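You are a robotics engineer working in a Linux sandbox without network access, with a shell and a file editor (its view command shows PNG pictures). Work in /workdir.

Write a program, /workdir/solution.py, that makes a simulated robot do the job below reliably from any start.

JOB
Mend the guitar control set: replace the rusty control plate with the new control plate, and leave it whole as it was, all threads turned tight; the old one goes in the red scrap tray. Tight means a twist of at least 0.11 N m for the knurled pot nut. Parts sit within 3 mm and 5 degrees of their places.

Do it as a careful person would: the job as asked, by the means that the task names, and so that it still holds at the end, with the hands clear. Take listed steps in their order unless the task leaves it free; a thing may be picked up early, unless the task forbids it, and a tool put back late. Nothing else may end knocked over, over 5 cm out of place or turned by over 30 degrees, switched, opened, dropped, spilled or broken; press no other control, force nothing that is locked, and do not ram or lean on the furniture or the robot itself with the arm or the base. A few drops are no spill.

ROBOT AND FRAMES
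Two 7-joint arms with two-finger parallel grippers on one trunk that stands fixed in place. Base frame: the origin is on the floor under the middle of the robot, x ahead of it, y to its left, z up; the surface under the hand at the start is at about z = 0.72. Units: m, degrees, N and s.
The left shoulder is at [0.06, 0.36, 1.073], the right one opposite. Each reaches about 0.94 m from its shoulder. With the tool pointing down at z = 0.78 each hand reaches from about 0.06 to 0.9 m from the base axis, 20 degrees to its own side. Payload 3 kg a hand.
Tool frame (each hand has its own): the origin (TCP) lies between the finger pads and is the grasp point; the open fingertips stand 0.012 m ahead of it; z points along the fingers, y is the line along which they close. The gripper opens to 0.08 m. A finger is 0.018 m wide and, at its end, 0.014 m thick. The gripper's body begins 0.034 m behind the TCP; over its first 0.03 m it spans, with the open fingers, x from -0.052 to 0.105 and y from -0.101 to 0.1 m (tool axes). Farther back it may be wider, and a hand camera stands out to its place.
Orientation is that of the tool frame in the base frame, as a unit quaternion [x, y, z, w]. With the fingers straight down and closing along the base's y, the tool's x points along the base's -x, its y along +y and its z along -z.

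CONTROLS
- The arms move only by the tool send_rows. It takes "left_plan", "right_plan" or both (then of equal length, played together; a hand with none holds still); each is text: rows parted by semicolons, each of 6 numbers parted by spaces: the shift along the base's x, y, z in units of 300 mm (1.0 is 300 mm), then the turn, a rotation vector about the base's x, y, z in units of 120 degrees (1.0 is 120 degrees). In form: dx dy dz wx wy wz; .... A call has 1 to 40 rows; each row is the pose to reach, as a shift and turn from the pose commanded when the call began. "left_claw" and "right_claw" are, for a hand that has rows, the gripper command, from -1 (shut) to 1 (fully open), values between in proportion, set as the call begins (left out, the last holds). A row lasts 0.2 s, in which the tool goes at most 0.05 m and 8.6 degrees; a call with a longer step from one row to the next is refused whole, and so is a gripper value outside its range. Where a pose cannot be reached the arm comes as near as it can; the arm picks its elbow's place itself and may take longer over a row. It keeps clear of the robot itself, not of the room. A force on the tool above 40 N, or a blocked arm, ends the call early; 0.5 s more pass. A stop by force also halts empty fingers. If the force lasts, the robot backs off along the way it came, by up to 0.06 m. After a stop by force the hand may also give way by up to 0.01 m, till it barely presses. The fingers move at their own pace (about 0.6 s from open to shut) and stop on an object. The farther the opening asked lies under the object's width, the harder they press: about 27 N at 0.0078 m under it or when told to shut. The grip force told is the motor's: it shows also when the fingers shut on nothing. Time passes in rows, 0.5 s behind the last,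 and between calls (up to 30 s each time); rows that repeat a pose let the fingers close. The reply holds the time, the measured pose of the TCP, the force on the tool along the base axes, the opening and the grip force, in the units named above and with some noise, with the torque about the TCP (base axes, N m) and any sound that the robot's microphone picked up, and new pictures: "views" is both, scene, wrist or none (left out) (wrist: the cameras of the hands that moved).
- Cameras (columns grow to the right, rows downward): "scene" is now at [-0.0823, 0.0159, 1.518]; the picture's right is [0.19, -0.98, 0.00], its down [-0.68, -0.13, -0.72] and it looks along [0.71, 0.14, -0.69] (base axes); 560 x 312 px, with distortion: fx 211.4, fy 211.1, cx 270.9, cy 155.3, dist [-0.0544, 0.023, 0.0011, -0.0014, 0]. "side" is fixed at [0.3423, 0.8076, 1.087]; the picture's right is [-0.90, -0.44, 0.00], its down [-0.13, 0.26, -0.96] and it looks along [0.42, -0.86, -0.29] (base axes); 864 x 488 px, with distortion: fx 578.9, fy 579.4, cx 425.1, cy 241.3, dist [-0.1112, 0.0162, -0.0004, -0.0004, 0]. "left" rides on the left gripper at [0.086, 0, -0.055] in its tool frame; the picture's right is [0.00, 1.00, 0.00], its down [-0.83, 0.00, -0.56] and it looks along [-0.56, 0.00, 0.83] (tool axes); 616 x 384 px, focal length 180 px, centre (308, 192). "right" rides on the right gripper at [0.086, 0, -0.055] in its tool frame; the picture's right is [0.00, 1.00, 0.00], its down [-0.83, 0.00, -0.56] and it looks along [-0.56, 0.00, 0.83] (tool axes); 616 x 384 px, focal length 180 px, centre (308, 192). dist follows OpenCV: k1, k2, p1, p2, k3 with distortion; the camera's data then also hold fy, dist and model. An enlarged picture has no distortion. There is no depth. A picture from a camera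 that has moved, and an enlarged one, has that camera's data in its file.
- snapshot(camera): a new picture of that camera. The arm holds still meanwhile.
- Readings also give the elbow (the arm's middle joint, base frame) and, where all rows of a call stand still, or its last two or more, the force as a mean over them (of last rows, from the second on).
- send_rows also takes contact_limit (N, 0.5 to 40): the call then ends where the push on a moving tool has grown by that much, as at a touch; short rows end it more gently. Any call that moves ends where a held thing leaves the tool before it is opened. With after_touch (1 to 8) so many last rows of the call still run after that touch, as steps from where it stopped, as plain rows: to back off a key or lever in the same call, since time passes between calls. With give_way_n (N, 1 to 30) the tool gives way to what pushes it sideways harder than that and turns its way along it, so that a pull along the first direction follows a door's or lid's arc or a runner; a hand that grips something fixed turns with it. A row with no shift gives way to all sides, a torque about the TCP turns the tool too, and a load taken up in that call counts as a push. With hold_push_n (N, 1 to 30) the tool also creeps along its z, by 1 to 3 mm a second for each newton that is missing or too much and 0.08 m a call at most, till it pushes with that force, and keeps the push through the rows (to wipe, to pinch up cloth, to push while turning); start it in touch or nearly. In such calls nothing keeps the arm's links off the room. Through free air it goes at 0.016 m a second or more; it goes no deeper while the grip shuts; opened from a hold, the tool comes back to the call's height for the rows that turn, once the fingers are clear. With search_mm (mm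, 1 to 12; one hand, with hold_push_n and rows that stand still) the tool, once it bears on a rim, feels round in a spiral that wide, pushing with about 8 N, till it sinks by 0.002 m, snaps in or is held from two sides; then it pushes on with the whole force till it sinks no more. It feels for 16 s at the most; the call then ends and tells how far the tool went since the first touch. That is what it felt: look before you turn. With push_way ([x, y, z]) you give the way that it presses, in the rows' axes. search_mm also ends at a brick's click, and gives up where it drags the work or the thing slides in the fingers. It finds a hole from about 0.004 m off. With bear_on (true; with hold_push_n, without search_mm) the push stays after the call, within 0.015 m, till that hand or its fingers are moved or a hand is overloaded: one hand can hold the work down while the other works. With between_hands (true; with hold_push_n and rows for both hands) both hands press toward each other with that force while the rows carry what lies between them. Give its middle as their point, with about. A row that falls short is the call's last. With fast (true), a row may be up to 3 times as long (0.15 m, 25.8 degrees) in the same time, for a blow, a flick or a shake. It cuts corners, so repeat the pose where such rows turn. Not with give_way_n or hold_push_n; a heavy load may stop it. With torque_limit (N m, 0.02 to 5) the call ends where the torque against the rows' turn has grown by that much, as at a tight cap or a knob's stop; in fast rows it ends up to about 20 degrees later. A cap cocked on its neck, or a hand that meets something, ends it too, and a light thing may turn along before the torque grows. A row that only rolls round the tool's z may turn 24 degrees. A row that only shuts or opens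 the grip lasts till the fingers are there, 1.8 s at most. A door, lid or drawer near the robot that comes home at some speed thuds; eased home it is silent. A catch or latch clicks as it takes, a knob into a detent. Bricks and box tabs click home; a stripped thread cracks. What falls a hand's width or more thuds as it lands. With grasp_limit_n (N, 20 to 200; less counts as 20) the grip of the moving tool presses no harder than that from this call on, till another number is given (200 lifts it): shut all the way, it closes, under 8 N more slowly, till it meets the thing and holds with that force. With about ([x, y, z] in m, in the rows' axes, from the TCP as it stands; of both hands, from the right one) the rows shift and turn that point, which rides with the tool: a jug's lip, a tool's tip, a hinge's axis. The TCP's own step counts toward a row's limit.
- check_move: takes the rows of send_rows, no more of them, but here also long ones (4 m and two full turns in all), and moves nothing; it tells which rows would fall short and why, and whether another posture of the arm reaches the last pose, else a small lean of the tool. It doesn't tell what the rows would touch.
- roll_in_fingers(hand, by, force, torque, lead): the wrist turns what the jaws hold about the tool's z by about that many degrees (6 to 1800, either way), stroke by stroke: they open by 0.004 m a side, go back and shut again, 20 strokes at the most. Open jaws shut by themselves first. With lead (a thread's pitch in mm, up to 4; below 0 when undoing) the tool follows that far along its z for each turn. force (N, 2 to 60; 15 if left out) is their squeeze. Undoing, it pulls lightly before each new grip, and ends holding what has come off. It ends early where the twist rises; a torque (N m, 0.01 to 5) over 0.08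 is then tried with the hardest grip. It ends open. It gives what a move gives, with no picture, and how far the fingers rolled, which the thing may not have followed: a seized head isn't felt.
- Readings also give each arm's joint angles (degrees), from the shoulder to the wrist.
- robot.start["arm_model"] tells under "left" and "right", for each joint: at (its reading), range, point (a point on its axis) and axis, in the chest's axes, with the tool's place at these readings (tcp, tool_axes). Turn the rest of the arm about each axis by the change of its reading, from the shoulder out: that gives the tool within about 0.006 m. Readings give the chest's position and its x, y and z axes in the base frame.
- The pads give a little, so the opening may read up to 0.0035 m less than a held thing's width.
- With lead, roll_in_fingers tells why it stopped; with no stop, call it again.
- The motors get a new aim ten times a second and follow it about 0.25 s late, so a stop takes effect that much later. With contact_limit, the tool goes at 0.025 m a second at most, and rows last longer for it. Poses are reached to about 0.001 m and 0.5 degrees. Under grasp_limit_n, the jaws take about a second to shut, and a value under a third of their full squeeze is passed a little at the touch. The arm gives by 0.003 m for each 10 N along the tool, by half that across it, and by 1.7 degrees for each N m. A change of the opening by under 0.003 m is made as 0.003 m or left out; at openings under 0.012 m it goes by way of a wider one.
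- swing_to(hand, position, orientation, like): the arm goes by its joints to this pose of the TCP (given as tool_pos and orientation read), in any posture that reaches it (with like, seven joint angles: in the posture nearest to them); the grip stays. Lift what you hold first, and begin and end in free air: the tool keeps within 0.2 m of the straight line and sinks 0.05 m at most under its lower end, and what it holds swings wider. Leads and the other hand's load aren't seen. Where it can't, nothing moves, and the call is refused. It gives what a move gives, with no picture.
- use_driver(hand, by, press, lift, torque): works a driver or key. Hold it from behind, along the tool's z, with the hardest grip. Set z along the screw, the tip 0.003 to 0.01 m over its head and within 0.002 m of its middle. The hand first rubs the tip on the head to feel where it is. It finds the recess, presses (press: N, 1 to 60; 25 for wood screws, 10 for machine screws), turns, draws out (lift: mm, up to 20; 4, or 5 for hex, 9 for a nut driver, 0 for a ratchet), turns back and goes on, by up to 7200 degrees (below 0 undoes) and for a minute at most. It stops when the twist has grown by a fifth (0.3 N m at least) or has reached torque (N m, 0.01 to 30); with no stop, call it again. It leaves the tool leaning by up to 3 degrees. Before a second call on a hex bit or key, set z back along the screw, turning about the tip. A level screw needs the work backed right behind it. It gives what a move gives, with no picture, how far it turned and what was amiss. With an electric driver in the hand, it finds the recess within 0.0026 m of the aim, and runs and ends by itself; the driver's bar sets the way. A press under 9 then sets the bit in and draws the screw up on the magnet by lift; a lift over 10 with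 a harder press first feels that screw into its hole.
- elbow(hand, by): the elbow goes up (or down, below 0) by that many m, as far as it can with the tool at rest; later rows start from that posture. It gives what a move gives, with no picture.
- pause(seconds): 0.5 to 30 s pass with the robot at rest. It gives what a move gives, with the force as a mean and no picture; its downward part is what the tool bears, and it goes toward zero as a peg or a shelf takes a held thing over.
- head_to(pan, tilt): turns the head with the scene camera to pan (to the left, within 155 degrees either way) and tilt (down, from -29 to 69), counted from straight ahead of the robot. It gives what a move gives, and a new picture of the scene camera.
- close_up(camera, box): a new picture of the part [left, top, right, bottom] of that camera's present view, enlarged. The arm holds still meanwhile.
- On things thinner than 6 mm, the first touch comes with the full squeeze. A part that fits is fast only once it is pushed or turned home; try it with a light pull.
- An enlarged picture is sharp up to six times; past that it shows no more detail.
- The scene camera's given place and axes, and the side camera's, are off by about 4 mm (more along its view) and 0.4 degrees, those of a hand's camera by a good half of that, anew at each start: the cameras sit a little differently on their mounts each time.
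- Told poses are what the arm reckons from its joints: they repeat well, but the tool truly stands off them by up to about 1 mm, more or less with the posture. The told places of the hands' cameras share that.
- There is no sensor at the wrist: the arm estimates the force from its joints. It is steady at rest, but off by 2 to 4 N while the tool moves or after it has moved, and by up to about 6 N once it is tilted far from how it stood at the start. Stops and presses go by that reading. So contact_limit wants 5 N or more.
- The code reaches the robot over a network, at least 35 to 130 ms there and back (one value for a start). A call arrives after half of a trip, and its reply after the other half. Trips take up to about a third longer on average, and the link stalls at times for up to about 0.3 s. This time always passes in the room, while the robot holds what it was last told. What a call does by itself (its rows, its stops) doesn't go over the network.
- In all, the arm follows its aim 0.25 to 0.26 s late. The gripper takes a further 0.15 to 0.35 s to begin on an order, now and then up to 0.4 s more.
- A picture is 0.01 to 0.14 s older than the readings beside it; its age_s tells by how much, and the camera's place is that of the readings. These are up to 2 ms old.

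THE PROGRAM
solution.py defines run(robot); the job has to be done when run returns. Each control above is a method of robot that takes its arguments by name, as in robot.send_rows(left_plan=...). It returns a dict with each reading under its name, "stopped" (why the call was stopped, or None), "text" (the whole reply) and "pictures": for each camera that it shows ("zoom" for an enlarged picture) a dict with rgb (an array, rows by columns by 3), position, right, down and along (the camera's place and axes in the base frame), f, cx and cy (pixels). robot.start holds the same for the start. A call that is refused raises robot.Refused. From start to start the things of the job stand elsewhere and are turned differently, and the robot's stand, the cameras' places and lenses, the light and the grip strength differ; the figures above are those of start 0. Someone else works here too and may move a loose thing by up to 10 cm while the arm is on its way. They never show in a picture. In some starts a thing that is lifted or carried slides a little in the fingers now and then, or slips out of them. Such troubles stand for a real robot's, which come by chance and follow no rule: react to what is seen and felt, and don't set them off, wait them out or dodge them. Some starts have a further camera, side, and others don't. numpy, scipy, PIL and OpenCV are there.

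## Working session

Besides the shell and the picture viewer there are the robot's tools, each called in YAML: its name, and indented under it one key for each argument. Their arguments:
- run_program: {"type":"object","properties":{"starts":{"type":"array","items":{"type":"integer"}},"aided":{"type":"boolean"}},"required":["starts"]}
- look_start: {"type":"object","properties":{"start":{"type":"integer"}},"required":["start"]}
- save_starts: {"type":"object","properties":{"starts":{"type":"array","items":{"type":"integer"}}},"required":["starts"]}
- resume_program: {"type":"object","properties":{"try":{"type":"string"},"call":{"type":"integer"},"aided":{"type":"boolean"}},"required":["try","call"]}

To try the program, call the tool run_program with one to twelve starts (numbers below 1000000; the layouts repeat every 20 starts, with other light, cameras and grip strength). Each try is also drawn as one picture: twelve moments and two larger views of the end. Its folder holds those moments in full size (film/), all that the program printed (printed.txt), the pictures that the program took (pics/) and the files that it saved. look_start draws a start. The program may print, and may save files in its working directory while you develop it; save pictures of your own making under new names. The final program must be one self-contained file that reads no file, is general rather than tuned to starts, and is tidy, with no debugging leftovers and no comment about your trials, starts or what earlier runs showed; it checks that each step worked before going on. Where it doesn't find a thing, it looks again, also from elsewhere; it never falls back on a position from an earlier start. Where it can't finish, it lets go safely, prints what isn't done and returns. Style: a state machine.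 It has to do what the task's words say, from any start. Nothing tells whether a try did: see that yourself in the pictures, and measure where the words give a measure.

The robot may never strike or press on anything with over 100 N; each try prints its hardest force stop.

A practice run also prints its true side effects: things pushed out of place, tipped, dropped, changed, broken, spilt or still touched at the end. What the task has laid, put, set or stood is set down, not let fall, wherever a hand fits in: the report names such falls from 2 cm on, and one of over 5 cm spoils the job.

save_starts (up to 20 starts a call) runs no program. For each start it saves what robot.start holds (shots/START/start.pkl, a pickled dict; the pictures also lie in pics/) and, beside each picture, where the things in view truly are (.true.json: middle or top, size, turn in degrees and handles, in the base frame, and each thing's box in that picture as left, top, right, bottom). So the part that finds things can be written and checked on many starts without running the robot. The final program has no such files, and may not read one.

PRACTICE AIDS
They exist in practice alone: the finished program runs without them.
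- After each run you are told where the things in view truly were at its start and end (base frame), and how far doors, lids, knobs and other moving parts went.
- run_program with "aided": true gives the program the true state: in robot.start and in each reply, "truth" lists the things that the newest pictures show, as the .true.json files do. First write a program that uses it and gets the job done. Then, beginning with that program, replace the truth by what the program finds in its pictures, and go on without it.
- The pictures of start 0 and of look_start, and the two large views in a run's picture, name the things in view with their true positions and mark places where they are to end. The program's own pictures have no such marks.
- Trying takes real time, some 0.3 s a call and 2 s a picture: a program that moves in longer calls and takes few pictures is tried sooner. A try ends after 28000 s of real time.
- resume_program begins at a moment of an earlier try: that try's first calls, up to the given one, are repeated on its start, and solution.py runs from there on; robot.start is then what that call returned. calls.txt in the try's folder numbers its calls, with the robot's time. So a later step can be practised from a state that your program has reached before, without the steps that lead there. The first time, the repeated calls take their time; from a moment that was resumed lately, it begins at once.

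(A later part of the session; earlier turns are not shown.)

```bash
cd /workdir/dev; cat src/e_job.py
```

```text
# ---------------------------------------------------------------- seeing and handling

class Worker:
    """The skills that the states share. One arm works at a time; the other waits aside."""

    def __init__(self, robot):
        self.robot, self.bench = robot, Bench()
        self.holder = self.bench.holder
        self.arms = [Arm(robot, "left"), Arm(robot, "right")]
        self.arm, self.clutter, self.attempt = None, None, 0

    def engage(self, arm):
        if self.arm not in (None, arm):
            self.arm.withdraw()
        self.arm = arm
        if not arm.calibrated:
            self.calibrate()
        return arm

    def engage_for(self, part):
        seat = self.bench.seat(part)
        return self.engage(min(self.arms, key=lambda arm: apart(arm.shoulder, seat) - 0.02 * (arm is self.arm)))

    def view(self, place, zoom):
        view, held = self.arm.look(place, zoom), self.bench.held
        if held:
            view.block_out(held.shape, compose(view.hand, held.in_hand))
        return view

    def lookout(self, pose):
        """Where the hand looks from instead of that pose: a plate in it hides what is below, so beside it then."""
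        if not isinstance(self.bench.held, Plate):
            return pose
        sides = [compose(raised(pose, max(CLEAR_Z - pose[2], 0)), level_pose([0, way, 0])) for way in (0.09, -0.09)]
        return min(sides, key=lambda side: 2 * self.holder.depth(side) + apart(side, self.arm.pose))

    def view_from(self, place, heading, height, zoom, back=0.0):
        arm = self.arm
        heading = arm.neutral(place) + np.clip(wrap(heading - arm.neutral(place)), -145, 145)
        arm.travel(arm.drawn_in(self.lookout(hand_pose(place[:3] + height * UP - back * direction(heading), heading))))
        return self.view(place, zoom)

    def accept(self, thing, pose, share, needed=None):
        """Takes over a fitted pose if enough of the thing's edges confirm it; tells whether they do."""
        confirmed = share > (needed or thing.least_share) * (1 if self.arm.calibrated else 0.6)
        if confirmed:
            thing.pose, thing.lost = pose, False
        return confirmed

    def measure(self, thing, target=None):
        """Measures a thing from where the hand is; tells whether it is seen."""
        view = self.view(thing.pose if target is None else target, thing.zoom)
        ahead = np.r_[direction(self.arm.heading(view.hand)), 0, 0, 0]
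        guesses = [thing.pose + offset * MM * ahead for offset in (0, -2.5, 2.5)]
        return self.accept(thing, *best_fit([view], thing.shape, guesses, thing.spread))

    def sight(self, thing, target=None):
        if not self.measure(thing, target):
            thing.lost = True
            raise Setback(f"the {thing.name} is not where it was")

    def confirm(self, thing, guesses):
        """Checks from two sides whether a thing has one of these poses."""
        views = [self.view_from(guesses[0], self.holder.facing + turn * self.arm.side, 0.12, thing.zoom)
                 for turn in (0, -90)]
        needed = thing.sure_share - 0.02 * self.attempt
        return self.accept(thing, *best_fit(views, thing.shape, guesses, thing.search_spread), needed)

    def calibrate(self):
        """Finds the camera's mount from views all round the holder."""
        arm, holder = self.arm, self.holder
        arm.travel(arm.drawn_in(hand_pose(point_on(holder.pose, height=0.13), holder.facing)))
        self.sight(holder)
        middle = point_on(holder.pose, height=0.035)
        views = [self.view_from(middle, arm.neutral(middle) + turn * arm.side, height, 2)
                 for turn, height in ((140, 0.065), (70, 0.10), (0, 0.075), (-70, 0.10), (-140, 0.065))]
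        mount, pose = arm.mount.copy(), holder.pose
        for reaches in ((14, 12, 10, 8, 6), (8, 6, 4, 3), (6, 4, 3, 2, 2)):
            pose, share = fit(views, holder.shape, pose, holder.spread, reaches, mount)
        if share < 0.55:
            holder.lost = True
            raise Setback(f"the {arm.name} camera's views of the holder disagree")
        arm.mount, arm.calibrated, holder.pose = mount, True, pose
        if self.bench.board is None:
            self.bench.board = level_pose(pose, holder.facing)

    def views_round(self, centre, radius):
        """Wide views of a part of the bench, from one side after another."""
        for turn, back in ((0, 0.04), (-70, 0.02), (60, 0.02)):
            yield self.view_from(centre, self.holder.facing + turn * self.arm.side, 0.10 + radius / 2, 1.3, back)

    def trace(self, plate):
        """Looks for a plate that has fallen, and at the tray that it may have nudged; tells whether it is found."""
        views, tray = list(self.views_round(np.r_[plate.pose[:2], BOARD_Z], 0.15)), self.bench.tray
        if apart(tray.pose, plate.pose) < 0.15:
            self.accept(tray, *fit(views, tray.shape, tray.pose, tray.spread), tray.sure_share)
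        ground = Relief(self.bench, plate, plate.pose).heights
        guesses = fallen_plate_poses(views, plate.pose, (20 + 8 * self.attempt) * MM, ground)
        needed = 0.75 - 0.03 * self.attempt
        return self.accept(plate, *best_fit(views, plate.shape, guesses, plate.search_spread), needed)

    def search(self, thing, around, radius, known):
        """Looks for a thing that stands level, leaving out the known things; tells whether it is found."""
        centre = np.r_[around[:2], BOARD_Z]
        for view in self.views_round(centre, radius):
            for other in known:
                view.block_out(other.shape, self.bench.where(other))
            for pose, merit in candidates([view], thing.look, centre, radius):
                guesses = [guess for z in thing.levels for guess in thing.postures(view.same_sight(pose, z))]
                if merit > max(0.5 - 0.1 * self.attempt, 0.3) and self.holder.depth(pose) < FREE_BEHIND and self.confirm(thing, guesses):
                    return True
        return False

    def hover(self, thing, aim, height):
        """Comes over the pose of the hand that aim() gives, measures the thing, and returns the corrected aim."""
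        arm = self.arm
        if np.isinf(arm.effort(aim())):
            raise Setback(f"the {thing.name} is out of the {arm.name} hand's reach")
        arm.travel(arm.drawn_in(self.lookout(raised(aim(), height))))
        self.sight(thing, raised(aim(), -0.03) if thing is self.holder else None)
        arm.approach(raised(aim(), height))
        if self.bench.held:
            self.check_grip(self.bench.held)
        return aim()

    def over_pot(self, part, height, above=0.035):
        """Comes over the pose that has the hand at that height above the part's seat."""
        return self.hover(self.holder, lambda: hand_pose(self.bench.seat(part)[:3] + height * UP, self.holder.facing),
                          above)

    def scan_bench(self):
        """Maps how far from bare the bench is on the robot's side of the holder."""
        centre = np.r_[self.holder.pose[:2], BOARD_Z] - 0.12 * direction(self.holder.facing)
        grid = level_grid(centre, 0.2, CELL)
        logs, _, shown = level_maps([self.view_from(centre, self.holder.facing, 0.16, 1.15, 0.01)], grid, BOARD_Z)
        slopes = np.sqrt(sum((slope ** 2).sum(2) for slope in np.gradient(logs, axis=(0, 1))))
        self.clutter = grid, cv2.blur(slopes + 1 - shown, (2, 2))

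    def hand_for(self, place, heading):
        """The pose of the hand that holds its part at a place, as upright as the hand can lean."""
        part = self.bench.held
        hand = hand_pose(np.zeros(3), heading, np.clip(part.lean, LEAN_BACK, LEAN_AHEAD))
        return hand + np.r_[place[:3] - compose(hand, part.in_hand)[:3], 0, 0, 0]

    def free_spot(self, part):
        """The pose of the hand that has the held part on a bare patch near its seat, off the plates' way."""
        if self.clutter is None:
            self.scan_bench()
        (grid, clutter), self.clutter = self.clutter, None
        facing, relief = self.holder.facing, Relief(self.bench, part, self.holder.pose)
        footprint = (stencils(rectangle(26, 60, 0), facing, CELL)[1] > 0).astype(np.uint8)
        cost = cv2.dilate(clutter + (relief.heights(grid, padded=True) > relief.floor), footprint)
        cost += np.linalg.norm(grid - self.bench.seat(part)[:2], axis=2) + 0.2 * (self.holder.depth(grid) > -PLATE_LANE)
        cost[self.holder.depth(grid) > 0] = np.inf
        hand, gripper = self.hand_for(TABLE_Z * UP, facing), gripper_points(part.width + PLAY)
        for index in np.argsort(cost, axis=None)[:np.sum(cost < 0.8)]:
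            goal = hand + np.r_[grid.reshape(-1, 2)[index], 0, 0, 0, 0]
            if np.isfinite(self.arm.effort(goal)) and not relief.clashes(gripper, goal):
                return raised(goal, relief.heights(goal) - TABLE_Z)
        raise Setback(f"there is no bare place for the {part.name}")

    def laying(self, plate, pose):
        """The easier of the two poses of the hand that have the held plate lie there."""
        return min((compose(goal, inverse(plate.in_hand)) for goal in plate.postures(pose)), key=self.arm.effort)

    def plan_grip(self, part, heading):
        """The arm and its hand's pose in the part's frame that suit both ends of the part's way, and their clashes."""
        pose, goals = self.bench.where(part), self.bench.goals(part)
        relief, gripper, plans = Relief(self.bench, part, pose), gripper_points(part.width + PLAY), []
        for drawback, hand in part.grips(pose, heading):
            grip, clashes = compose(inverse(pose), hand), relief.clashes(gripper, hand)
            for arm in self.arms:
                delivery = min([arm.effort(compose(goal, grip)) for goal in goals] + [40])
                cost = drawback + arm.effort(hand) + delivery + 0.5 * (arm is not self.arm)
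                plans.append((cost + 200 * np.sqrt(clashes), arm, grip, clashes))
        cost, *plan = min(plans, key=lambda plan: plan[0])
        if np.isinf(cost):
            raise Setback(f"the {part.name} is out of reach")
        return plan

    def free_shift(self, plate):
        """The shortest slide that takes a plate downhill to where it lies flat and the fingers fit round it."""
        downhill = direction(bearing(turn_of(plate.pose).apply(UP)))
        if tilt(plate.pose) > 30:
            return 20 * MM * downhill
        relief, gripper = Relief(self.bench, plate, plate.pose), gripper_points(plate.width + PLAY + 6 * MM)
        face = np.mgrid[-80:80:33j, -16:16:9j, 4:5].reshape(3, -1).T * MM
        flat = level_pose(np.r_[plate.pose[:2], relief.floor - 2.5 * MM], plate.pose[5])
        grips = [hand for drawback, hand in plate.grips(flat, 0) if drawback == 0]

        def hindrance(hand):
            return relief.clashes(gripper, hand) + 100 * all(np.isinf(arm.effort(hand)) for arm in self.arms)

        def cost(shift):
            step = np.r_[shift, 0, 0, 0]
            on_the_way = sum(relief.clashes(face, plate.pose + share * step) for share in np.linspace(0.1, 1, 8))
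            at_the_end = relief.clashes(face, flat + step) + min(hindrance(hand + step) for hand in grips)
            uphill = plate.rolled and shift @ downhill < 12 * MM
            return np.linalg.norm(shift) + 0.1 * (np.sqrt(on_the_way) + np.sqrt(at_the_end) + uphill)

        return min((length * MM * direction(plate.pose[5] + turn) for length in (15, 25, 35, 50, 70, 95, 125)
                    for turn in range(0, 360, 10)), key=cost)

    def plan_drag(self, plate, shift):
        """The arm, and its hand's pose in the plate's frame, that slide the plate by that shift."""
        relief, gripper = Relief(self.bench, plate, plate.pose), gripper_points(0)
        end = np.r_[shift[:2], relief.floor - plate.pose[2], 0, 0, 0]
        plans = []
        for drawback, hand in plate.touches():
            clashes = sum(relief.clashes(gripper, hand + share * end) for share in (0, 0.5, 1))
            plans += [(drawback + arm.effort(hand) + arm.effort(hand + end) + 200 * np.sqrt(clashes), arm, hand)
                      for arm in self.arms]
        cost, arm, hand = min(plans, key=lambda plan: plan[0])
        if np.isinf(cost):
            raise Setback(f"the {plate.name} is out of reach")
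        return arm, compose(inverse(plate.pose), hand)

    def check_grip(self, part):
        if not part.fills(self.arm.opening):
            raise Setback(f"the {part.name} is not in the fingers")

    def clasp(self, part, squeeze=200):
        self.arm.rest(0, grasp_limit_n=squeeze)
        self.check_grip(part)

    def take(self, part, pose):
        """Notes that the part, which is at that pose, now goes with the hand."""
        part.status, part.in_hand = Status.HELD, compose(inverse(self.arm.pose), pose)

    def lift_off(self, part, pose, height, pace=4 * MM):
        """Lifts the clasped part from that pose."""
        status = part.status
        self.take(part, pose)
        if not self.arm.hoist(height, pace) and part.fills(self.arm.opening):
            self.release(part, status)
            raise Setback(f"the {part.name} is held back")
        self.check_grip(part)

    def release(self, part, status):
        part.status, part.pose, part.askew = status, compose(self.arm.pose, part.in_hand), False
        self.arm.rest(self.arm.opening + PLAY)

    def set_down(self, part, goal, levels):
        """Lowers the held part till it, or a fingertip, touches one of these levels; lets go and looks at it."""
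        arm = self.arm
        arm.travel(raised(goal, 0.04))
        arm.settle(raised(goal, arm.pose[2] - goal[2]))
        if not (arm.lift(-26 * MM, 5 * MM, contact_limit=9) or arm.feel(32 * MM)) or not arm.gripping:
            raise Setback(f"the {part.name} met nothing to rest on")
        self.release(part, Status.LOOSE)
        lowest = min(part.pose[2], arm.pose[2] - FINGERTIP)
        part.pose = level_pose(np.r_[part.pose[:2], min(levels, key=lambda z: abs(z - lowest))], part.pose[5])
        arm.rise_to(arm.pose[2] + 0.04)
        self.sight(part)

    def gauge(self, plate):
        """Measures how a plate sits in the fingers."""
        expected = compose(self.arm.pose, plate.in_hand)
        view = self.arm.look(expected, plate.zoom)
        slid = [compose(raised(expected, -drop * MM), [0, 0, 0, 0, pitch, 0]) for drop in (0, 3) for pitch in (0, -7, 7)]
        pose, share = best_fit([view], plate.shape, slid, (3 * MM, 3 * MM, 3 * MM, 2, 3, 3))
        if share < 0.55:
            raise Setback(f"the {plate.name} is not seen in the fingers")
        plate.in_hand = compose(inverse(view.hand), pose)

    def gap_under(self, plate, pose):
        """How far the plate, at that pose, is above its seat at the pots."""
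        return max(point_on(pose, along)[2] for along in POTS) - self.bench.seat(plate)[2]

    def grip_knob(self, knob):
        """Shuts the fingers on a knob that is on its shaft."""
        self.arm.rest(knob.width + PLAY)
        self.arm.descend(self.over_pot(knob, knob.handle[2]))
< truncated lines 276-295 >
..., 0.8 * MM)
        self.clasp(nut, NUT_SQUEEZE)
        arm.roll(angle, angle * LEAD)


# ---------------------------------------------------------------- the state machine

class Mender(Worker):
    """Each state is the method of its name. It works on the subject, and next_state() then chooses what follows."""
    MOST_ATTEMPTS, MOST_VISITS = 6, 24
    OFF_THE_HOLDER = (State.FIND, State.PICK_UP, State.PARK, State.DRAG_PLATE, State.SCRAP_PLATE, State.CHECK_TRAY)

    def __init__(self, robot):
        super().__init__(robot)
        self.subject, self.trouble = None, None
        self.visits, self.setbacks, self.snaps_before = Counter(), Counter(), 0

    def work(self):
        state = State.SURVEY
        while state is not State.END:
            self.attempt = self.setbacks[state, self.subject]
            self.visits[state, self.subject] += 1
            if self.visits[state, self.subject] > self.MOST_VISITS:
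                state, self.trouble = State.GIVE_UP, "the work goes round in circles"
            try:
                state = getattr(self, state.name.lower())(self.subject) or self.next_state()
            except (Setback, self.robot.Refused) as trouble:
                state = self.note_setback(state, trouble)

    def note_setback(self, state, trouble):
        """Counts the setback. After every second one at the holder, the grip and the holder's place are doubted."""
        self.trouble = trouble
        self.setbacks[state, self.subject] += 1
        count = self.setbacks[state, self.subject]
        at_holder = isinstance(self.subject, Part) and state not in self.OFF_THE_HOLDER
        if at_holder and count % 2 == 0:
            self.subject.askew = self.holder.lost = True
        return State.RECOVER if count < self.MOST_ATTEMPTS else State.GIVE_UP

    def next_state(self):
        bench = self.bench
        if not any(arm.calibrated for arm in self.arms):
            return State.SURVEY
        self.subject = next((thing for thing in bench.things if thing.lost), None)
        if self.subject:
            return State.FIND
        stripping = bench.old.status is not Status.SCRAPPED
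        in_the_way = [part for part in bench.parts if bench.lies_on_holder(part)]
        to_strip = [part for part in bench.knobs + bench.nuts if part.fitted and stripping]
        self.subject = part = bench.held or next(iter(in_the_way + to_strip + bench.undone()), None)
        if part is None:
            return State.INSPECT
        if part.status is Status.LOOSE:
            return State.CHECK_TRAY if part is bench.old and bench.in_tray(part) else State.PICK_UP
        if part.fitted:
            return part.take_off if stripping or part.askew else part.fasten
        if part is bench.old:
            return State.SCRAP_PLATE
        if part.askew or abs(part.lean) > part.lean_limit or part is not bench.undone()[0]:
            return State.PARK
        return part.put_on

    def survey(self, _):
        """Finds the holder, first from where the hands are and then from other places."""
        centre, self.arm = np.array([0.62, 0.0, BOARD_Z]), None
        for arm in self.arms if self.attempt else ():
            ahead, turn = ((0.5, 0), (0.42, 25), (0.58, -25))[self.attempt % 3]
            arm.travel(hand_pose([ahead, 0.22 * arm.side, 1.02], -turn * arm.side))
        views = [arm.look(centre, 1) for arm in self.arms]
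        self.holder.pose, merit = candidates(views, HOLDER_LOOK, centre, 0.36)[0]
        if merit < 0.5:
            raise Setback("the holder is not to be seen")
        for arm in self.arms:
            arm.withdraw()
        self.engage_for(self.bench.knobs[0])
        self.bench.tray.lost = self.bench.new.lost = True

    def find(self, thing):
        """Looks for a thing where it would fall, then on the bare bench, then on top of the other things."""
        around, radius = (self.holder.pose, 0.3) if thing.pose is None else (thing.pose, 0.3 if self.attempt else 0.15)
        if isinstance(thing, Plate):
            if thing.pose is not None and self.trace(thing):
                return
        elif thing is self.holder:
            if self.confirm(thing, [compose(around, level_pose([along * MM, 0, 0])) for along in (0, -8, 8)]):
                return
        elif isinstance(thing, Part) and apart(around, self.bench.seat(thing)) < 0.03:
            if self.confirm(thing, [raised(self.bench.seat(thing), height) for height in thing.perches]):
                return
        others = self.bench.others(thing)
        alike = [other for other in others if type(other) is type(thing)]
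        if not (self.search(thing, around, radius, others) or self.search(thing, around, radius, alike)):
            raise Setback(f"the {thing.name} is not to be seen")
        if thing is self.bench.new and self.bench.rack is None:
            self.bench.rack = thing.pose

    def pull_knob(self, knob):
        self.engage_for(knob)
        self.scan_bench()
        self.grip_knob(knob)
        self.lift_off(knob, self.bench.seat(knob), SHAFT_TOP - KNOB_SEAT + 7 * MM, 2 * MM)

    def undo_nut(self, nut):
        arm = self.engage_for(nut)
        self.scan_bench()
        place = self.straddle(nut)
        for count in range(2 * THREAD_STROKES):
            self.stroke(nut, place, STROKE)
            if count >= THREAD_STROKES - 2 and arm.yields_to_pull():
                break
            arm.rest(nut.width + PLAY)
        else:
            raise Setback(f"the {nut.name} does not come off")
        self.lift_off(nut, raised(self.bench.seat(nut), THREAD_TOP - NUT_SEAT + 2 * MM), SHAFT_TOP - THREAD_TOP + 5 * MM)

    def pick_up(self, part):
        """Takes up a part, unless it is a plate that first has to be slid to a better place."""
        arm, grip, clashes = self.plan_grip(part, self.holder.facing + (0, 0, 45, -45, 90, -90)[self.attempt])
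        loose_plate = isinstance(part, Plate) and not part.fitted
        if loose_plate and (clashes >= 1 or part.rolled or part.hemmed_in):
            return State.DRAG_PLATE
        self.engage(arm).rest(part.width + PLAY)
        hand = self.hover(self.holder if part.fitted else part, lambda: compose(self.bench.where(part), grip), 0.05)
        part.hemmed_in = True
        arm.descend(raised(hand, 7 * MM))
        arm.feel(15 * MM)
        if arm.pose[2] < hand[2] or not loose_plate:
            arm.lift(max(hand[2] - arm.pose[2], 0.8 * MM))
            arm.settle(raised(hand, arm.pose[2] - hand[2]))
        if not part.fitted:
            self.measure(part)
        self.clasp(part)
        part.hemmed_in, part.askew = False, apart(grip, part.handle) > 3 * MM
        self.lift_off(part, self.bench.where(part), 0.035)
        return None

    def drag_plate(self, plate):
        """Presses the shut fingers on a plate that lies aslant or hemmed in, and slides it toward a better place."""
        shift = self.free_shift(plate)
        shift *= min(1, 0.07 / np.linalg.norm(shift))
        arm, touch = self.plan_drag(plate, shift)
        self.engage(arm).rest(0)
        self.hover(plate, lambda: compose(plate.pose, touch), 0.05)
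        if not (arm.lift(-35 * MM, 5 * MM, contact_limit=9) or arm.feel(30 * MM)):
            raise Setback(f"the fingers did not meet the {plate.name}")
        plate.pose, plate.lost, plate.hemmed_in = plate.pose + np.r_[0.7 * shift, 0, 0, 0], True, False
        count = int(np.ceil(np.linalg.norm(shift) / (2 * MM)))
        arm.play(np.outer(np.arange(1, count + 1) / count, np.r_[shift, 0, 0, 0]), hold_push_n=9, push_way=[0, 0, -1])
        arm.rise_to(CLEAR_Z)

    def park(self, part):
        rack = self.bench.rack
        if isinstance(part, Plate):
            self.set_down(part, self.laying(part, rack), [rack[2]])
        else:
            self.set_down(part, self.free_spot(part), (BOARD_Z, TABLE_Z))

    def scrap_plate(self, plate):
        tray = self.bench.tray

        def aim():
            return self.laying(plate, raised(tray.pose, TRAY_FLOOR))

        self.hover(tray, aim, 0.04)
        if not self.attempt:
            self.gauge(plate)
        self.set_down(plate, aim(), [tray.pose[2] + TRAY_FLOOR])

    def check_tray(self, plate):
        self.arm.rise_to(CLEAR_Z)
        self.sight(self.bench.tray)
        if self.bench.in_tray(plate):
            plate.status = Status.SCRAPPED

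    def fit_plate(self, plate):
        arm = self.arm

        def aim():
            return compose(self.bench.seat(plate), inverse(plate.in_hand))

        self.gauge(plate)
        self.hover(self.holder, aim, 0.05)
        self.gauge(plate)
        arm.descend(raised(aim(), 0.03))
        self.gauge(plate)
        arm.descend(raised(aim(), 0.026))
        if arm.feel(14 * MM):
            raise Setback(f"the {plate.name} does not pass the shafts")
        arm.settle(raised(aim(), 0.012))
        arm.feel(20 * MM)
        self.gauge(plate)
        if self.gap_under(plate, compose(arm.pose, plate.in_hand)) > 5 * MM:
            arm.rest(hold_push_n=8, search_mm=2)
            arm.feel(12 * MM, 8)
        self.release(plate, Status.LOOSE)
        arm.rise_to(arm.pose[2] + 0.05)
        guesses = [raised(self.bench.seat(plate), height) for height in plate.perches]
        plate.lost = not self.accept(plate, *best_fit([self.view(plate.pose, plate.zoom)], plate.shape, guesses,
                                                      plate.search_spread))
        if plate.lost or self.gap_under(plate, plate.pose) > 2.5 * MM:
            raise Setback(f"the {plate.name} has not gone down over the pots")
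        plate.status = Status.FAST

    def start_nut(self, nut):
        arm = self.arm
        top = self.over_pot(nut, THREAD_TOP - NUT_SEAT + abs(nut.in_hand[2]))
        top = hand_pose(top[:3], arm.neutral(top) + STROKE / 2)
        arm.move(raised(top, 0.026))
        arm.descend(raised(top, 8 * MM))
        if not arm.feel(15 * MM, 6):
            raise Setback(f"the {nut.name} did not meet its thread")
        arm.lift(-1 * MM)
        arm.roll(-STROKE, -STROKE * LEAD)
        self.check_grip(nut)
        self.release(nut, Status.SEATED)

    def tighten_nut(self, nut):
        """Runs the nut down and turns on till the fingers slip on its knurl, which takes more than the twist asked."""
        arm = self.engage_for(nut)
        place = self.straddle(nut)
        for count in range(2 * THREAD_STROKES):
            run_down = count >= THREAD_STROKES
            self.stroke(nut, place, -STROKE / 3 if run_down else -STROKE)
            if count == 1 and arm.yields_to_pull():
                self.take(nut, raised(self.bench.seat(nut), THREAD_TOP - NUT_SEAT + 2 * MM))
                raise Setback(f"the {nut.name} has not caught its thread")
            tight = run_down and arm.slips_round()
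            arm.rest(nut.width + PLAY)
            if tight:
                break
        else:
            raise Setback(f"the {nut.name} does not get tight")
        self.over_pot(nut, FINGERTIP)
        seat = self.bench.seat(nut)
        view = self.view(seat, nut.zoom)
        view.block_out(shifted(SHAFT, nut.seat[0]), self.holder.pose)
        pose, _ = best_fit([view], nut.shape, [raised(seat, height * MM) for height in (0, 2, 4)], (0, 0, 1 * MM, 0, 0, 0))
        if pose[2] - seat[2] > 1.8 * MM:
            raise Setback(f"the {nut.name} is jammed above the plate")
        nut.status = Status.FAST

    def fit_knob(self, knob):
        arm = self.arm
        self.snaps_before = arm.snaps
        home = self.hover(self.holder, lambda: self.hand_for(self.bench.seat(knob), self.holder.facing), 0.035)
        arm.descend(raised(home, SHAFT_TOP - KNOB_SEAT + 7 * MM))
        arm.feel(28 * MM, 10)
        if arm.pose[2] - home[2] > 7 * MM:
            arm.rest(hold_push_n=8, search_mm=1 + self.attempt // 2)
        if abs(arm.pose[2] - home[2]) > 7 * MM:
            raise Setback(f"the {knob.name} does not go onto its shaft")
        self.check_grip(knob)
        self.release(knob, Status.SEATED)

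    def press_knob(self, knob):
        """Pushes on the knob's top. If it is not heard to snap home, a light pull tells whether it is fast."""
        arm = self.arm
        arm.rise_to(self.bench.seat(knob)[2] + KNOB_HEIGHT + FINGERTIP + 0.012)
        arm.rest(0)
        top = self.over_pot(knob, KNOB_HEIGHT + FINGERTIP, 0.015)
        arm.descend(raised(top, 6 * MM))
        arm.feel(24 * MM, KNOB_PUSH)
        arm.rise_to(top[2] + 0.015)
        if arm.snaps == self.snaps_before:
            self.grip_knob(knob)
            if arm.yields_to_pull():
                self.take(knob, raised(self.bench.seat(knob), 3 * MM))
                raise Setback(f"the {knob.name} is not fast")
            arm.rest(knob.width + PLAY)
        knob.status = Status.FAST

    def inspect(self, _):
        arm = self.arm
        arm.travel(arm.drawn_in(hand_pose(point_on(self.holder.pose, height=0.11), self.holder.facing)))
        self.sight(self.holder)
        arm.withdraw()
        print("The new plate is on, the nuts are tight, the knobs are fast and the rusty plate is in the tray.")
        return State.END

    def recover(self, _):
        """Notes a part that has left the fingers, lets go of what is not to be carried, and rises clear.

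        Low down, fingers that have lost a part may have shut on something that stands there.
        """
        arm, part = self.arm, self.bench.held
        self.clutter = None
        if arm is None:
            return
        arm.rest()
        low = arm.pose[2] < CLEAR_Z - 10 * MM
        if part and not (arm.gripping and (not low or part.fills(arm.opening) and arm.hoist(CLEAR_Z - arm.pose[2]))):
            self.release(part, Status.LOOSE)
            part.lost = True
        elif not part and arm.gripping:
            arm.rest(arm.opening + PLAY)
        if arm.pose[2] < CLEAR_Z - 2 * MM:
            arm.lift(CLEAR_Z - arm.pose[2], 5 * MM)

    def give_up(self, _):
        """Sets down what is held, takes the hands away and tells what is left to do."""
        failures = (Setback, self.robot.Refused)
        with suppress(*failures):
            self.recover(None)
            if self.bench.held is self.bench.old:
                self.scrap_plate(self.bench.old)
            elif self.bench.held:
                self.park(self.bench.held)
        with suppress(*failures):
            if self.bench.held:
                self.arm.lift(TABLE_Z - self.arm.pose[2], 8 * MM, contact_limit=5)
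                self.release(self.bench.held, Status.LOOSE)
        for arm in self.arms:
            with suppress(*failures):
                arm.withdraw()
        left = self.bench.undone() + [part for part in self.bench.parts if part.fitted and self.bench.old.fitted]
        names = ", ".join(dict.fromkeys(part.name for part in left)) or "the last check"
        print(f"Stopped: {self.trouble}. Not done: {names}.")
        return State.END


def run(robot):
    Mender(robot).work()
```

```bash
cd /workdir/dev; cat src/d_bench.py; sed -n 272,298p src/e_job.py
```

```text
# ---------------------------------------------------------------- the things

State = Enum("State", "SURVEY FIND PULL_KNOB UNDO_NUT PICK_UP PARK DRAG_PLATE SCRAP_PLATE CHECK_TRAY FIT_PLATE "
                      "START_NUT TIGHTEN_NUT FIT_KNOB PRESS_KNOB INSPECT RECOVER GIVE_UP END")
Status = Enum("Status", "FAST SEATED HELD LOOSE SCRAPPED")


class Thing:
    """Something on the bench. Its pose is that of the middle of its underside.

    The pictures have to confirm least_share of its edges where it is expected, and sure_share where it is sought.
    """
    zoom, least_share, sure_share = 1.5, 0.35, 0.45
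    spread = search_spread = (4 * MM, 4 * MM, 0, 0, 0, 3)
    levels = (BOARD_Z, TABLE_Z)
    fitted = False

    def __init__(self, name, look):
        self.name, self.look = name, look
        self.pose, self.lost = None, False

    @property
    def bulk(self):
        """The shape that the hand has to keep clear of."""
        return self.shape

    def postures(self, pose):
        """The ways in which it may lie where a search puts it."""
        return [pose + [0, 0, 0, 0, 0, way] for way in (0, 180)]


class Tray(Thing):
    shape, bulk, zoom = TRAY, TRAY_WALLS, 1.4


class Holder(Thing):
    zoom, least_share, sure_share = 2, 0.55, 0.62

    def __init__(self, knobs, nuts, plates):
        super().__init__("holder", HOLDER_LOOK)
        self.pots, self.plates = list(zip(knobs, nuts)), plates

    @property
    def shape(self):
        shape = []
        for knob, nut in self.pots:
            shape += placed(KNOB, knob.seat) if knob.fitted else shifted(SHAFT, knob.seat[0])
            shape += placed(NUT, nut.seat) if nut.fitted else shifted(BUSH, nut.seat[0])
        for plate in self.plates:
            shape += placed(PLATE, plate.seat) if plate.fitted else []
        return shape + STAND

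    @property
    def bulk(self):
        return self.shape + LEVER

    @property
    def facing(self):
        """The heading square to the holder that looks away from the robot."""
        return wrap(self.pose[5] + 90, 180)

    def depth(self, places):
        """How far places lie behind the holder."""
        return (places[..., :2] - self.pose[:2]) @ direction(self.facing)[:2]


class Part(Thing):
    """A thing that has a seat on the holder.

    One that is askew is to be put down and taken anew; one that is hemmed in has kept the fingers from gripping it.
    """
    levels = (BOARD_Z, TABLE_Z, BOARD_Z + TRAY_FLOOR, BOARD_Z + BASE_TOP, BOARD_Z + NUT_SEAT)
    zoom, least_share, sure_share, lean_limit = 2.5, 0.42, 0.62, 3

    def __init__(self, name, look, seat, status=Status.FAST):
        super().__init__(name, look)
        self.seat, self.status = level_pose(seat), status
        self.in_hand, self.askew, self.hemmed_in = None, False, False

    @property
    def fitted(self):
        return self.status in (Status.FAST, Status.SEATED)

    @property
    def lean(self):
        """The lean of the hand that keeps the held part upright."""
        up = turn_of(self.in_hand).apply(UP)
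        return float(np.degrees(np.arctan2(up[0], -up[2])))

    def fills(self, opening):
        """Whether fingers that are shut to this opening can be holding the part."""
        return abs(opening - self.width) < max(2.5 * MM, self.width / 8)

    def postures(self, pose):
        return [pose]

    def grips(self, pose, heading):
        """Poses of the hand that take the part at that pose, each with its drawback."""
        return [(abs(turn) / 10 + 2 * abs(lean) + 4 * abs(shift),
                 hand_pose(pose[:3] + self.handle + shift * MM * direction(heading + turn), heading + turn, lean))
                for turn in range(-165, 181, 15) for lean in (0, -10, -20, 10, 20, 30) for shift in (0, -5, 5)]


class Knob(Part):
    shape, width, handle, perches = KNOB, 18.5 * MM, 14 * MM * UP, (0.5 * MM,)
    search_spread = spread = (4 * MM, 4 * MM, 0, 0, 0, 15)
    take_off, put_on, fasten = State.PULL_KNOB, State.FIT_KNOB, State.PRESS_KNOB

    def postures(self, pose):
        middle = pose[:3] + KNOB_RADIUS * UP
        return [pose] + [np.r_[middle - KNOB_HEIGHT / 2 * direction(yaw - 90), 90, 0, yaw] for yaw in range(0, 360, 30)]

    def grips(self, pose, heading):
        if tilt(pose) < 45:
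            return super().grips(pose, heading)
        place, dome = point_on(pose, height=8 * MM) + 6 * MM * UP, bearing(turn_of(pose).apply(UP))
        return [(0, hand_pose(place, dome, LEAN_AHEAD)), (0, hand_pose(place, dome + 180, LEAN_BACK))]


class Nut(Part):
    shape, width, handle, perches = NUT, 14.4 * MM, 13.2 * MM * UP, (THREAD_TOP - NUT_SEAT, 7 * MM)
    take_off, put_on, fasten = State.UNDO_NUT, State.START_NUT, State.TIGHTEN_NUT


class Plate(Part):
    shape, width, handle, perches = PLATE, 32.9 * MM, np.array([POTS[1], 0, 7.6 * MM]), (0, 4 * MM, 9 * MM)
    zoom, least_share, lean_limit = 1.5, 0.5, 25
    search_spread = (4 * MM, 4 * MM, 4 * MM, 3, 3, 3)
    take_off, put_on = State.PICK_UP, State.FIT_PLATE
    postures = Thing.postures

    @property
    def rolled(self):
        return abs(self.pose[3]) > 9

    def grips(self, pose, heading):
        unrolled = pose * [1, 1, 1, 0, 1, 1]
        return [(abs(lean) + 2 * abs(shift), compose(unrolled, hand_pose(self.handle + [shift * MM, 0, 0], way, lean)))
                for way in (0, 180) for lean in range(-16, 17, 2) for shift in (0, -14, 14, -28, 28)]

    def touches(self):
        """Poses of the hand that have the shut fingertips on the plate's face, each with its drawback."""
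        return [(abs(lean) + abs(along) / 2 + 2 * abs(across),
                 hand_pose(point_on(self.pose, along * MM, across * MM, 2 * MM) + FINGERTIP * UP, self.pose[5] + way, lean))
                for along in (0, -25, 25, 50) for across in (0, -8, 8) for way in range(0, 360, 45) for lean in (0, -15, 15, 30)]


class Bench:
    """What is known of the things, the board that they stand on and the rack on which the new plate lay."""

    def __init__(self):
        pots = list(zip(("outer", "middle"), POTS))
        self.knobs = [Knob(f"{name} knob", KNOB_LOOK, [along, 0, KNOB_SEAT]) for name, along in pots]
        self.nuts = [Nut(f"{name} nut", NUT_LOOK, [along, 0, NUT_SEAT]) for name, along in pots]
        self.old = Plate("rusty plate", RUSTY_LOOK, [0, 0, PLATE_SEAT])
        self.new = Plate("new plate", NEW_LOOK, [0, 0, PLATE_SEAT], Status.LOOSE)
        self.holder = Holder(self.knobs, self.nuts, [self.old, self.new])
        self.tray = Tray("scrap tray", TRAY_LOOK)
        self.parts = self.knobs + self.nuts + [self.old, self.new]
        self.things = [self.holder, self.tray] + self.parts
        self.board = self.rack = None

    @property
    def held(self):
        return next((part for part in self.parts if part.status is Status.HELD), None)

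    def seat(self, part):
        return compose(self.holder.pose, part.seat)

    def where(self, thing):
        return self.seat(thing) if thing.fitted else thing.pose

    def goals(self, part):
        """The poses at which the part may end."""
        if part is self.old:
            return [compose(self.tray.pose, level_pose(TRAY_FLOOR * UP, way)) for way in (0, 180)]
        return [self.seat(part) + [0, 0, 0, 0, 0, way] for way in ((0,) if part is self.new else (0, 120, 240))]

    def others(self, thing):
        """The other things that stand in known places."""
        return [other for other in self.things
                if other not in (thing, self.held) and not other.lost and self.where(other) is not None]

    def lies_on_holder(self, part):
        return part.status is Status.LOOSE and all(abs(compose(inverse(self.holder.pose), part.pose)[:2]) < (0.11, 0.05))

    def in_tray(self, plate):
        """Whether all of a plate lies within the tray's walls."""
        place = compose(inverse(self.tray.pose), plate.pose)
        return place[2] < 12 * MM and np.all(abs(placed(PLATE, place)[-1][1][:, :2]) < (0.1, 0.05))

    def undone(self):
        return ([] if self.old.status is Status.SCRAPPED else [self.old]) + [
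            part for part in [self.new] + self.nuts + self.knobs if part.status is not Status.FAST]


class Relief:
    """The height of what stands round a part at some pose, bare and with a margin at its sides."""

    def __init__(self, bench, part, pose):
        self.corner = pose[:2] - 0.32
        self.floor = placed(part.shape, pose)[-1][1][:, 2].min() + 2.5 * MM
        self.bare = np.full((640, 640), TABLE_Z, np.float32)
        bodies = placed(BOARD, bench.board) + placed(RIBS, bench.rack)
        bodies += [body for other in bench.others(part) for body in placed(other.bulk, bench.where(other))]
        for _, vertices in sorted(bodies, key=lambda body: body[1][:, 2].max()):
            outline = cv2.convexHull(((vertices[:, :2] - self.corner) / MM).round().astype(np.int32))
            cv2.fillConvexPoly(self.bare, outline, float(vertices[:, 2].max()))
        self.padded = cv2.dilate(self.bare, cv2.getStructuringElement(cv2.MORPH_ELLIPSE, (9, 9)))

    def heights(self, points, padded=False):
        index = np.clip(((points[..., :2] - self.corner) / MM).round().astype(int), 0, len(self.bare) - 1)
        return (self.padded if padded else self.bare)[index[..., 1], index[..., 0]]

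    def clashes(self, points, pose):
        """How badly a body at that pose runs into things: a point inside them counts 1, a point near them less."""
        points = pose[:3] + turn_of(pose).apply(points)
        z = np.maximum(points[:, 2], self.floor)
        return np.sum(self.heights(points) > z) + np.sum(self.heights(points, padded=True) > z) / 20
    def grip_knob(self, knob):
        """Shuts the fingers on a knob that is on its shaft."""
        self.arm.rest(knob.width + PLAY)
        self.arm.descend(self.over_pot(knob, knob.handle[2]))
        self.clasp(knob)

    def straddle(self, nut):
        """Lowers the open fingers round a nut on its pot; returns the place at which they just clear the plate."""
        arm = self.arm
        arm.rest(nut.width + PLAY)
        floor = self.over_pot(nut, FINGERTIP)
        arm.descend(raised(floor, 4 * MM))
        if not arm.feel(12 * MM):
            raise Setback("the fingers did not meet the plate")
        place = np.r_[floor[:2], arm.pose[2] + 0.8 * MM]
        arm.lift(1.5 * MM)
        return place

    def stroke(self, nut, place, angle):
        """Swings the open fingers back, shuts them on the nut and turns it, following its thread."""
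        arm = self.arm
        heading = arm.neutral(place) - np.sign(angle) * STROKE / 2
        arm.roll(heading - arm.heading(arm.pose))
        arm.settle(hand_pose(place + max(-angle * LEAD, 0) * UP, heading), 0.8 * MM)
        self.clasp(nut, NUT_SQUEEZE)
        arm.roll(angle, angle * LEAD)
```

```bash
cd /workdir/dev; cat src/z_hooks.py src/x3.py; cat show.sh build.sh; ls /workdir/runs | tail -12
```

```text
# ---------------------------------------------------------------- DEV HOOKS
import pickle as _pk, traceback as _tb, time as _time
np.set_printoptions(precision=1, suppress=True, linewidth=200)
_log = open('log.txt', 'w'); _META = []; _FITS = []; _T = {'t': 0, 'n': 0, 'truth': {}}
def _L(*a):
    _log.write(f"{_T['n']:4d} {_T['t']:6.1f} " + ' '.join(str(x) for x in a) + '\n'); _log.flush()
def _P(p): return str(np.r_[np.array(p[:3]) * 1000, p[3:]])
_read = Arm.read
def _read2(self, r):
    _read(self, r); _T['t'] = r['t']; _T['r'] = r; _T['arm'] = self; return r
Arm.read = _read2
class _Robot:
    def __init__(s, r): s._r = r; s.start = r.start; s.Refused = r.Refused
    def __getattr__(s, k):
        f = getattr(s._r, k)
        def g(**a):
            _T['n'] += 1; r = f(**a)
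            if r.get('pictures'):
                _META.append(dict(n=_T['n'], t=_T['t'], truth=r.get('truth'), cam=a.get('camera')))
                cur = {}
                for t in r.get('truth') or []:
                    if 'centre' in t: cur.setdefault(t['name'], []).append((t['centre'], t.get('yaw'), t.get('tilt')))
                for n, v in cur.items():
                    for e in v:
                        if e not in _T['truth'].setdefault(n, []): _L('      TRUE', n, *e)
                    _T['truth'][n] = (_T['truth'][n] + v)[-6:] if len(v) == 1 and 'kn' in n else v
            return r
        return g
_play = Arm.play
def _play2(self, rows, opening=None, **k):
    s = _play(self, rows, opening, **k); r = _T['r']; h = self.name
    extra = [l[:170] for l in r['text'].split('\n') if not l.startswith(('t:', 'left_', 'right_', 'chest', 'head', 'right j', 'left j', 'stops so far'))]
    tl = np.degrees(np.arccos(np.clip(-turn_of(self.pose).apply([0, 0, 1])[2], -1, 1)))
    _L('   ', h[0], len(rows), _P(np.array(rows[-1])), '' if opening is None else f'o={opening*1000:.0f}', k or '', '->', self.pose[:3] * 1000,
       f'h={self.heading(self.pose):.1f} tl={tl:.1f} w={self.opening*1000:.1f} g={r[h+"_grip_force"]} F={r[h+"_force"]} Mz={r[h+"_moment"][2]}', extra or '')
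    return s
Arm.play = _play2
_vinit = View.__init__
def _vinit2(self, picture, hand, opening, mount):
    _vinit(self, picture, hand, opening, mount)
    self.n = _T['n']
    if _META and _META[-1]['n'] == self.n:
        _META[-1].update(hand=hand.copy(), opening=opening, mount=mount.copy(), f=picture['f'], cx=picture['cx'], cy=picture['cy'], told=picture['position'])
View.__init__ = _vinit2
_fit, _best = fit, best_fit
def _note(views, shape, pose, spread, p, q, extra=''):
    name = next((n for n in ('KNOB', 'NUT', 'PLATE', 'TRAY') if globals()[n] is shape), 'HOLDER'); b = _T['job'].bench
    _L('  fit', name, [v.n for v in views], f'q={q:.2f}', _P(p), 'd', _P(p - pose), extra)
    _FITS.append(dict(name=name, views=[v.n for v in views], start=np.array(pose), pose=p.copy(), q=q, spread=spread, state=_T.get('state'), fitted=[x.fitted for x in b.parts],
                      held=b.held and (b.held.name, b.held.in_hand.copy())))
def fit(views, shape, pose, spread, *a, **k):
    p, q = _fit(views, shape, pose, spread, *a, **k)
    if len(a) > 1: _note(views, shape, pose, spread, p, q, _P(a[1]))
    return p, q
def best_fit(views, shape, guesses, spread):
    p, q = _best(views, shape, guesses, spread); _note(views, shape, guesses[0], spread, p, q); return p, q
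_cand = candidates
def candidates(views, look, *a, **k):
    c = _cand(views, look, *a, **k); _L('  cand', [v.n for v in views], [f'{m:.2f} {_P(p[[0,1,2,5]])}' for p, m in c]); return c
def _wrapm(name):
    f = getattr(Mender, name)
    def g(self, *a, **k):
        _T['job'] = self
        if name in _STATES: _T['state'] = name; _snap(self, name); _save()
        _L('==' if name in _STATES else ' -', name, *[getattr(x, 'name', '') for x in a])
        try: return f(self, *a, **k)
        except Exception as e:
            if name in _STATES: _L('!! SETBACK', name, e); 'was stopped on its way' in str(e) and _T['arm'].opening < .001 or _print('!', _T['n'], name, str(e)[:60])
            raise
    setattr(Mender, name, g)
_SNAP = {}
def _snap(job, name):
    _SNAP[_T['n']] = dict(state=name, things=[{k: (v.name if k == 'status' else v.tolist() if hasattr(v, 'tolist') else v) for k, v in vars(t).items() if k in ('pose', 'lost', 'status', 'in_hand', 'askew')} for t in job.bench.things],
        arms=[(a.mount.tolist(), a.calibrated) for a in job.arms], fix=[None if p is None else p.tolist() for p in (job.bench.board, job.bench.rack)], arm=job.arm and job.arm.name)
def _restore(robot, S):
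    job = Mender(robot); _T['job'] = job
    for t, d in zip(job.bench.things, S['things']):
        for k, v in d.items(): setattr(t, k, Status[v] if k == 'status' else np.array(v) if isinstance(v, list) else v)
    for a, (m, c) in zip(job.arms, S['arms']):
        a.mount, a.calibrated = np.array(m), c
        if a.name == S['arm']: job.arm = a
    job.survey = lambda _: None; job.bench.board, job.bench.rack = [np.array(p) for p in S['fix']]
    return job
def _save(): _pk.dump(dict(meta=_META, fits=_FITS, snap=_SNAP), open('meta.pkl', 'wb'))
_STATES = [s.name.lower() for s in State if s is not State.END]
for _n in _STATES + ['calibrate', 'search', 'free_spot']: _wrapm(_n)
_print = print; _run = run
def run(robot):
    t0 = _time.process_time()
    try: _run(_Robot(robot))
    except Exception:
        _L(_tb.format_exc()); _print(_tb.format_exc()[-300:])
    _save(); _print('calls', _T['n'], 't', _T['t'], 'cpu', round(_time.process_time() - t0))

_D = dict(left=None, count=0, MAX=5)
_DP = dict(Plate=0.7, Knob=0.25, Nut=0.3)
_take = Worker.take
def _take2(self, part, pose):
    _take(self, part, pose)
    if 'rng' not in _D: _D['rng'] = np.random.default_rng(int(abs(self.robot.start['left_tool_pos'][0]) * 1e4) + int(self.robot.start['pictures']['left']['rgb'].sum()) % 1000)
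    g = _D['rng']; _D['left'] = None; n = _D.setdefault(part.name, 0)
    if g.random() < _DP[type(part).__name__] and _D['count'] < _D['MAX'] and n < 1: _D['left'] = g.uniform(0.021, 0.42 if isinstance(part, Plate) else 0.25)
Worker.take = _take2
_play3 = Arm.play
def _play4(self, rows, opening=None, **k):
    rows = np.array(rows, float); job = _T.get('job')
    if job and job.bench.held and _D['left'] is not None and opening is None and self.gripping and 'hold_push_n' not in k:
        run = np.cumsum(np.linalg.norm(np.diff(np.r_[np.zeros((1, 3)), rows[:, :3]], axis=0), axis=1))
        if run[-1] > _D['left']:
            i = int(np.searchsorted(run, _D['left'])); f = (_D['left'] - (run[i - 1] if i else 0)) / (run[i] - (run[i - 1] if i else 0))
            part = rows[:i + 1].copy(); part[i] = rows[i] * f + (rows[i - 1] if i else 0) * (1 - f)
            _D['left'] = None
            if _play3(self, part, None, **k): return True
            _D['count'] += 1; _D[job.bench.held.name] += 1; _L('DROP', job.bench.held.name); _print('DROP', _T['n'], _T['state'], job.bench.held.name)
            _play3(self, [np.zeros(6)], self.opening + .014); _play3(self, [np.zeros(6)], 0)
            return True
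        _D['left'] -= run[-1]
    return _play3(self, rows, opening, **k)
Arm.play = _play4
#!/bin/bash
# show.sh run from to
awk -v a=$2 -v b=$3 '$1>=a && $1<=b' /workdir/runs/$1/log.txt | sed -E 's/ +/ /g; s/\[ /[/g; s/.?"?stopped in row ([0-9]+).*/STOP\1/; s/contact_limit/cl/; s/ tl=0\.[0-9]//' | grep -v "TRUE \(harness\|repair\|blue\|red tape\)" | cut -c1-${4:-170}
#!/bin/bash
cd /workdir/dev/src
B="a_head.py b_vision.py c_arm.py d_bench.py e_job.py"
if [ "$1" = final ]; then cat $B > /workdir/solution.py
else cat $B z_hooks.py "$@" > /workdir/solution.py; fi
python3 -m py_compile /workdir/solution.py && wc -l /workdir/solution.py; rm -rf /workdir/__pycache__
python3 -m pyflakes /workdir/solution.py 2>/dev/null | head
034_start112
034_start113
034_start114
034_start115
035_start116
035_start117
035_start118
035_start119
035_start120
035_start121
035_start122
035_start123
```

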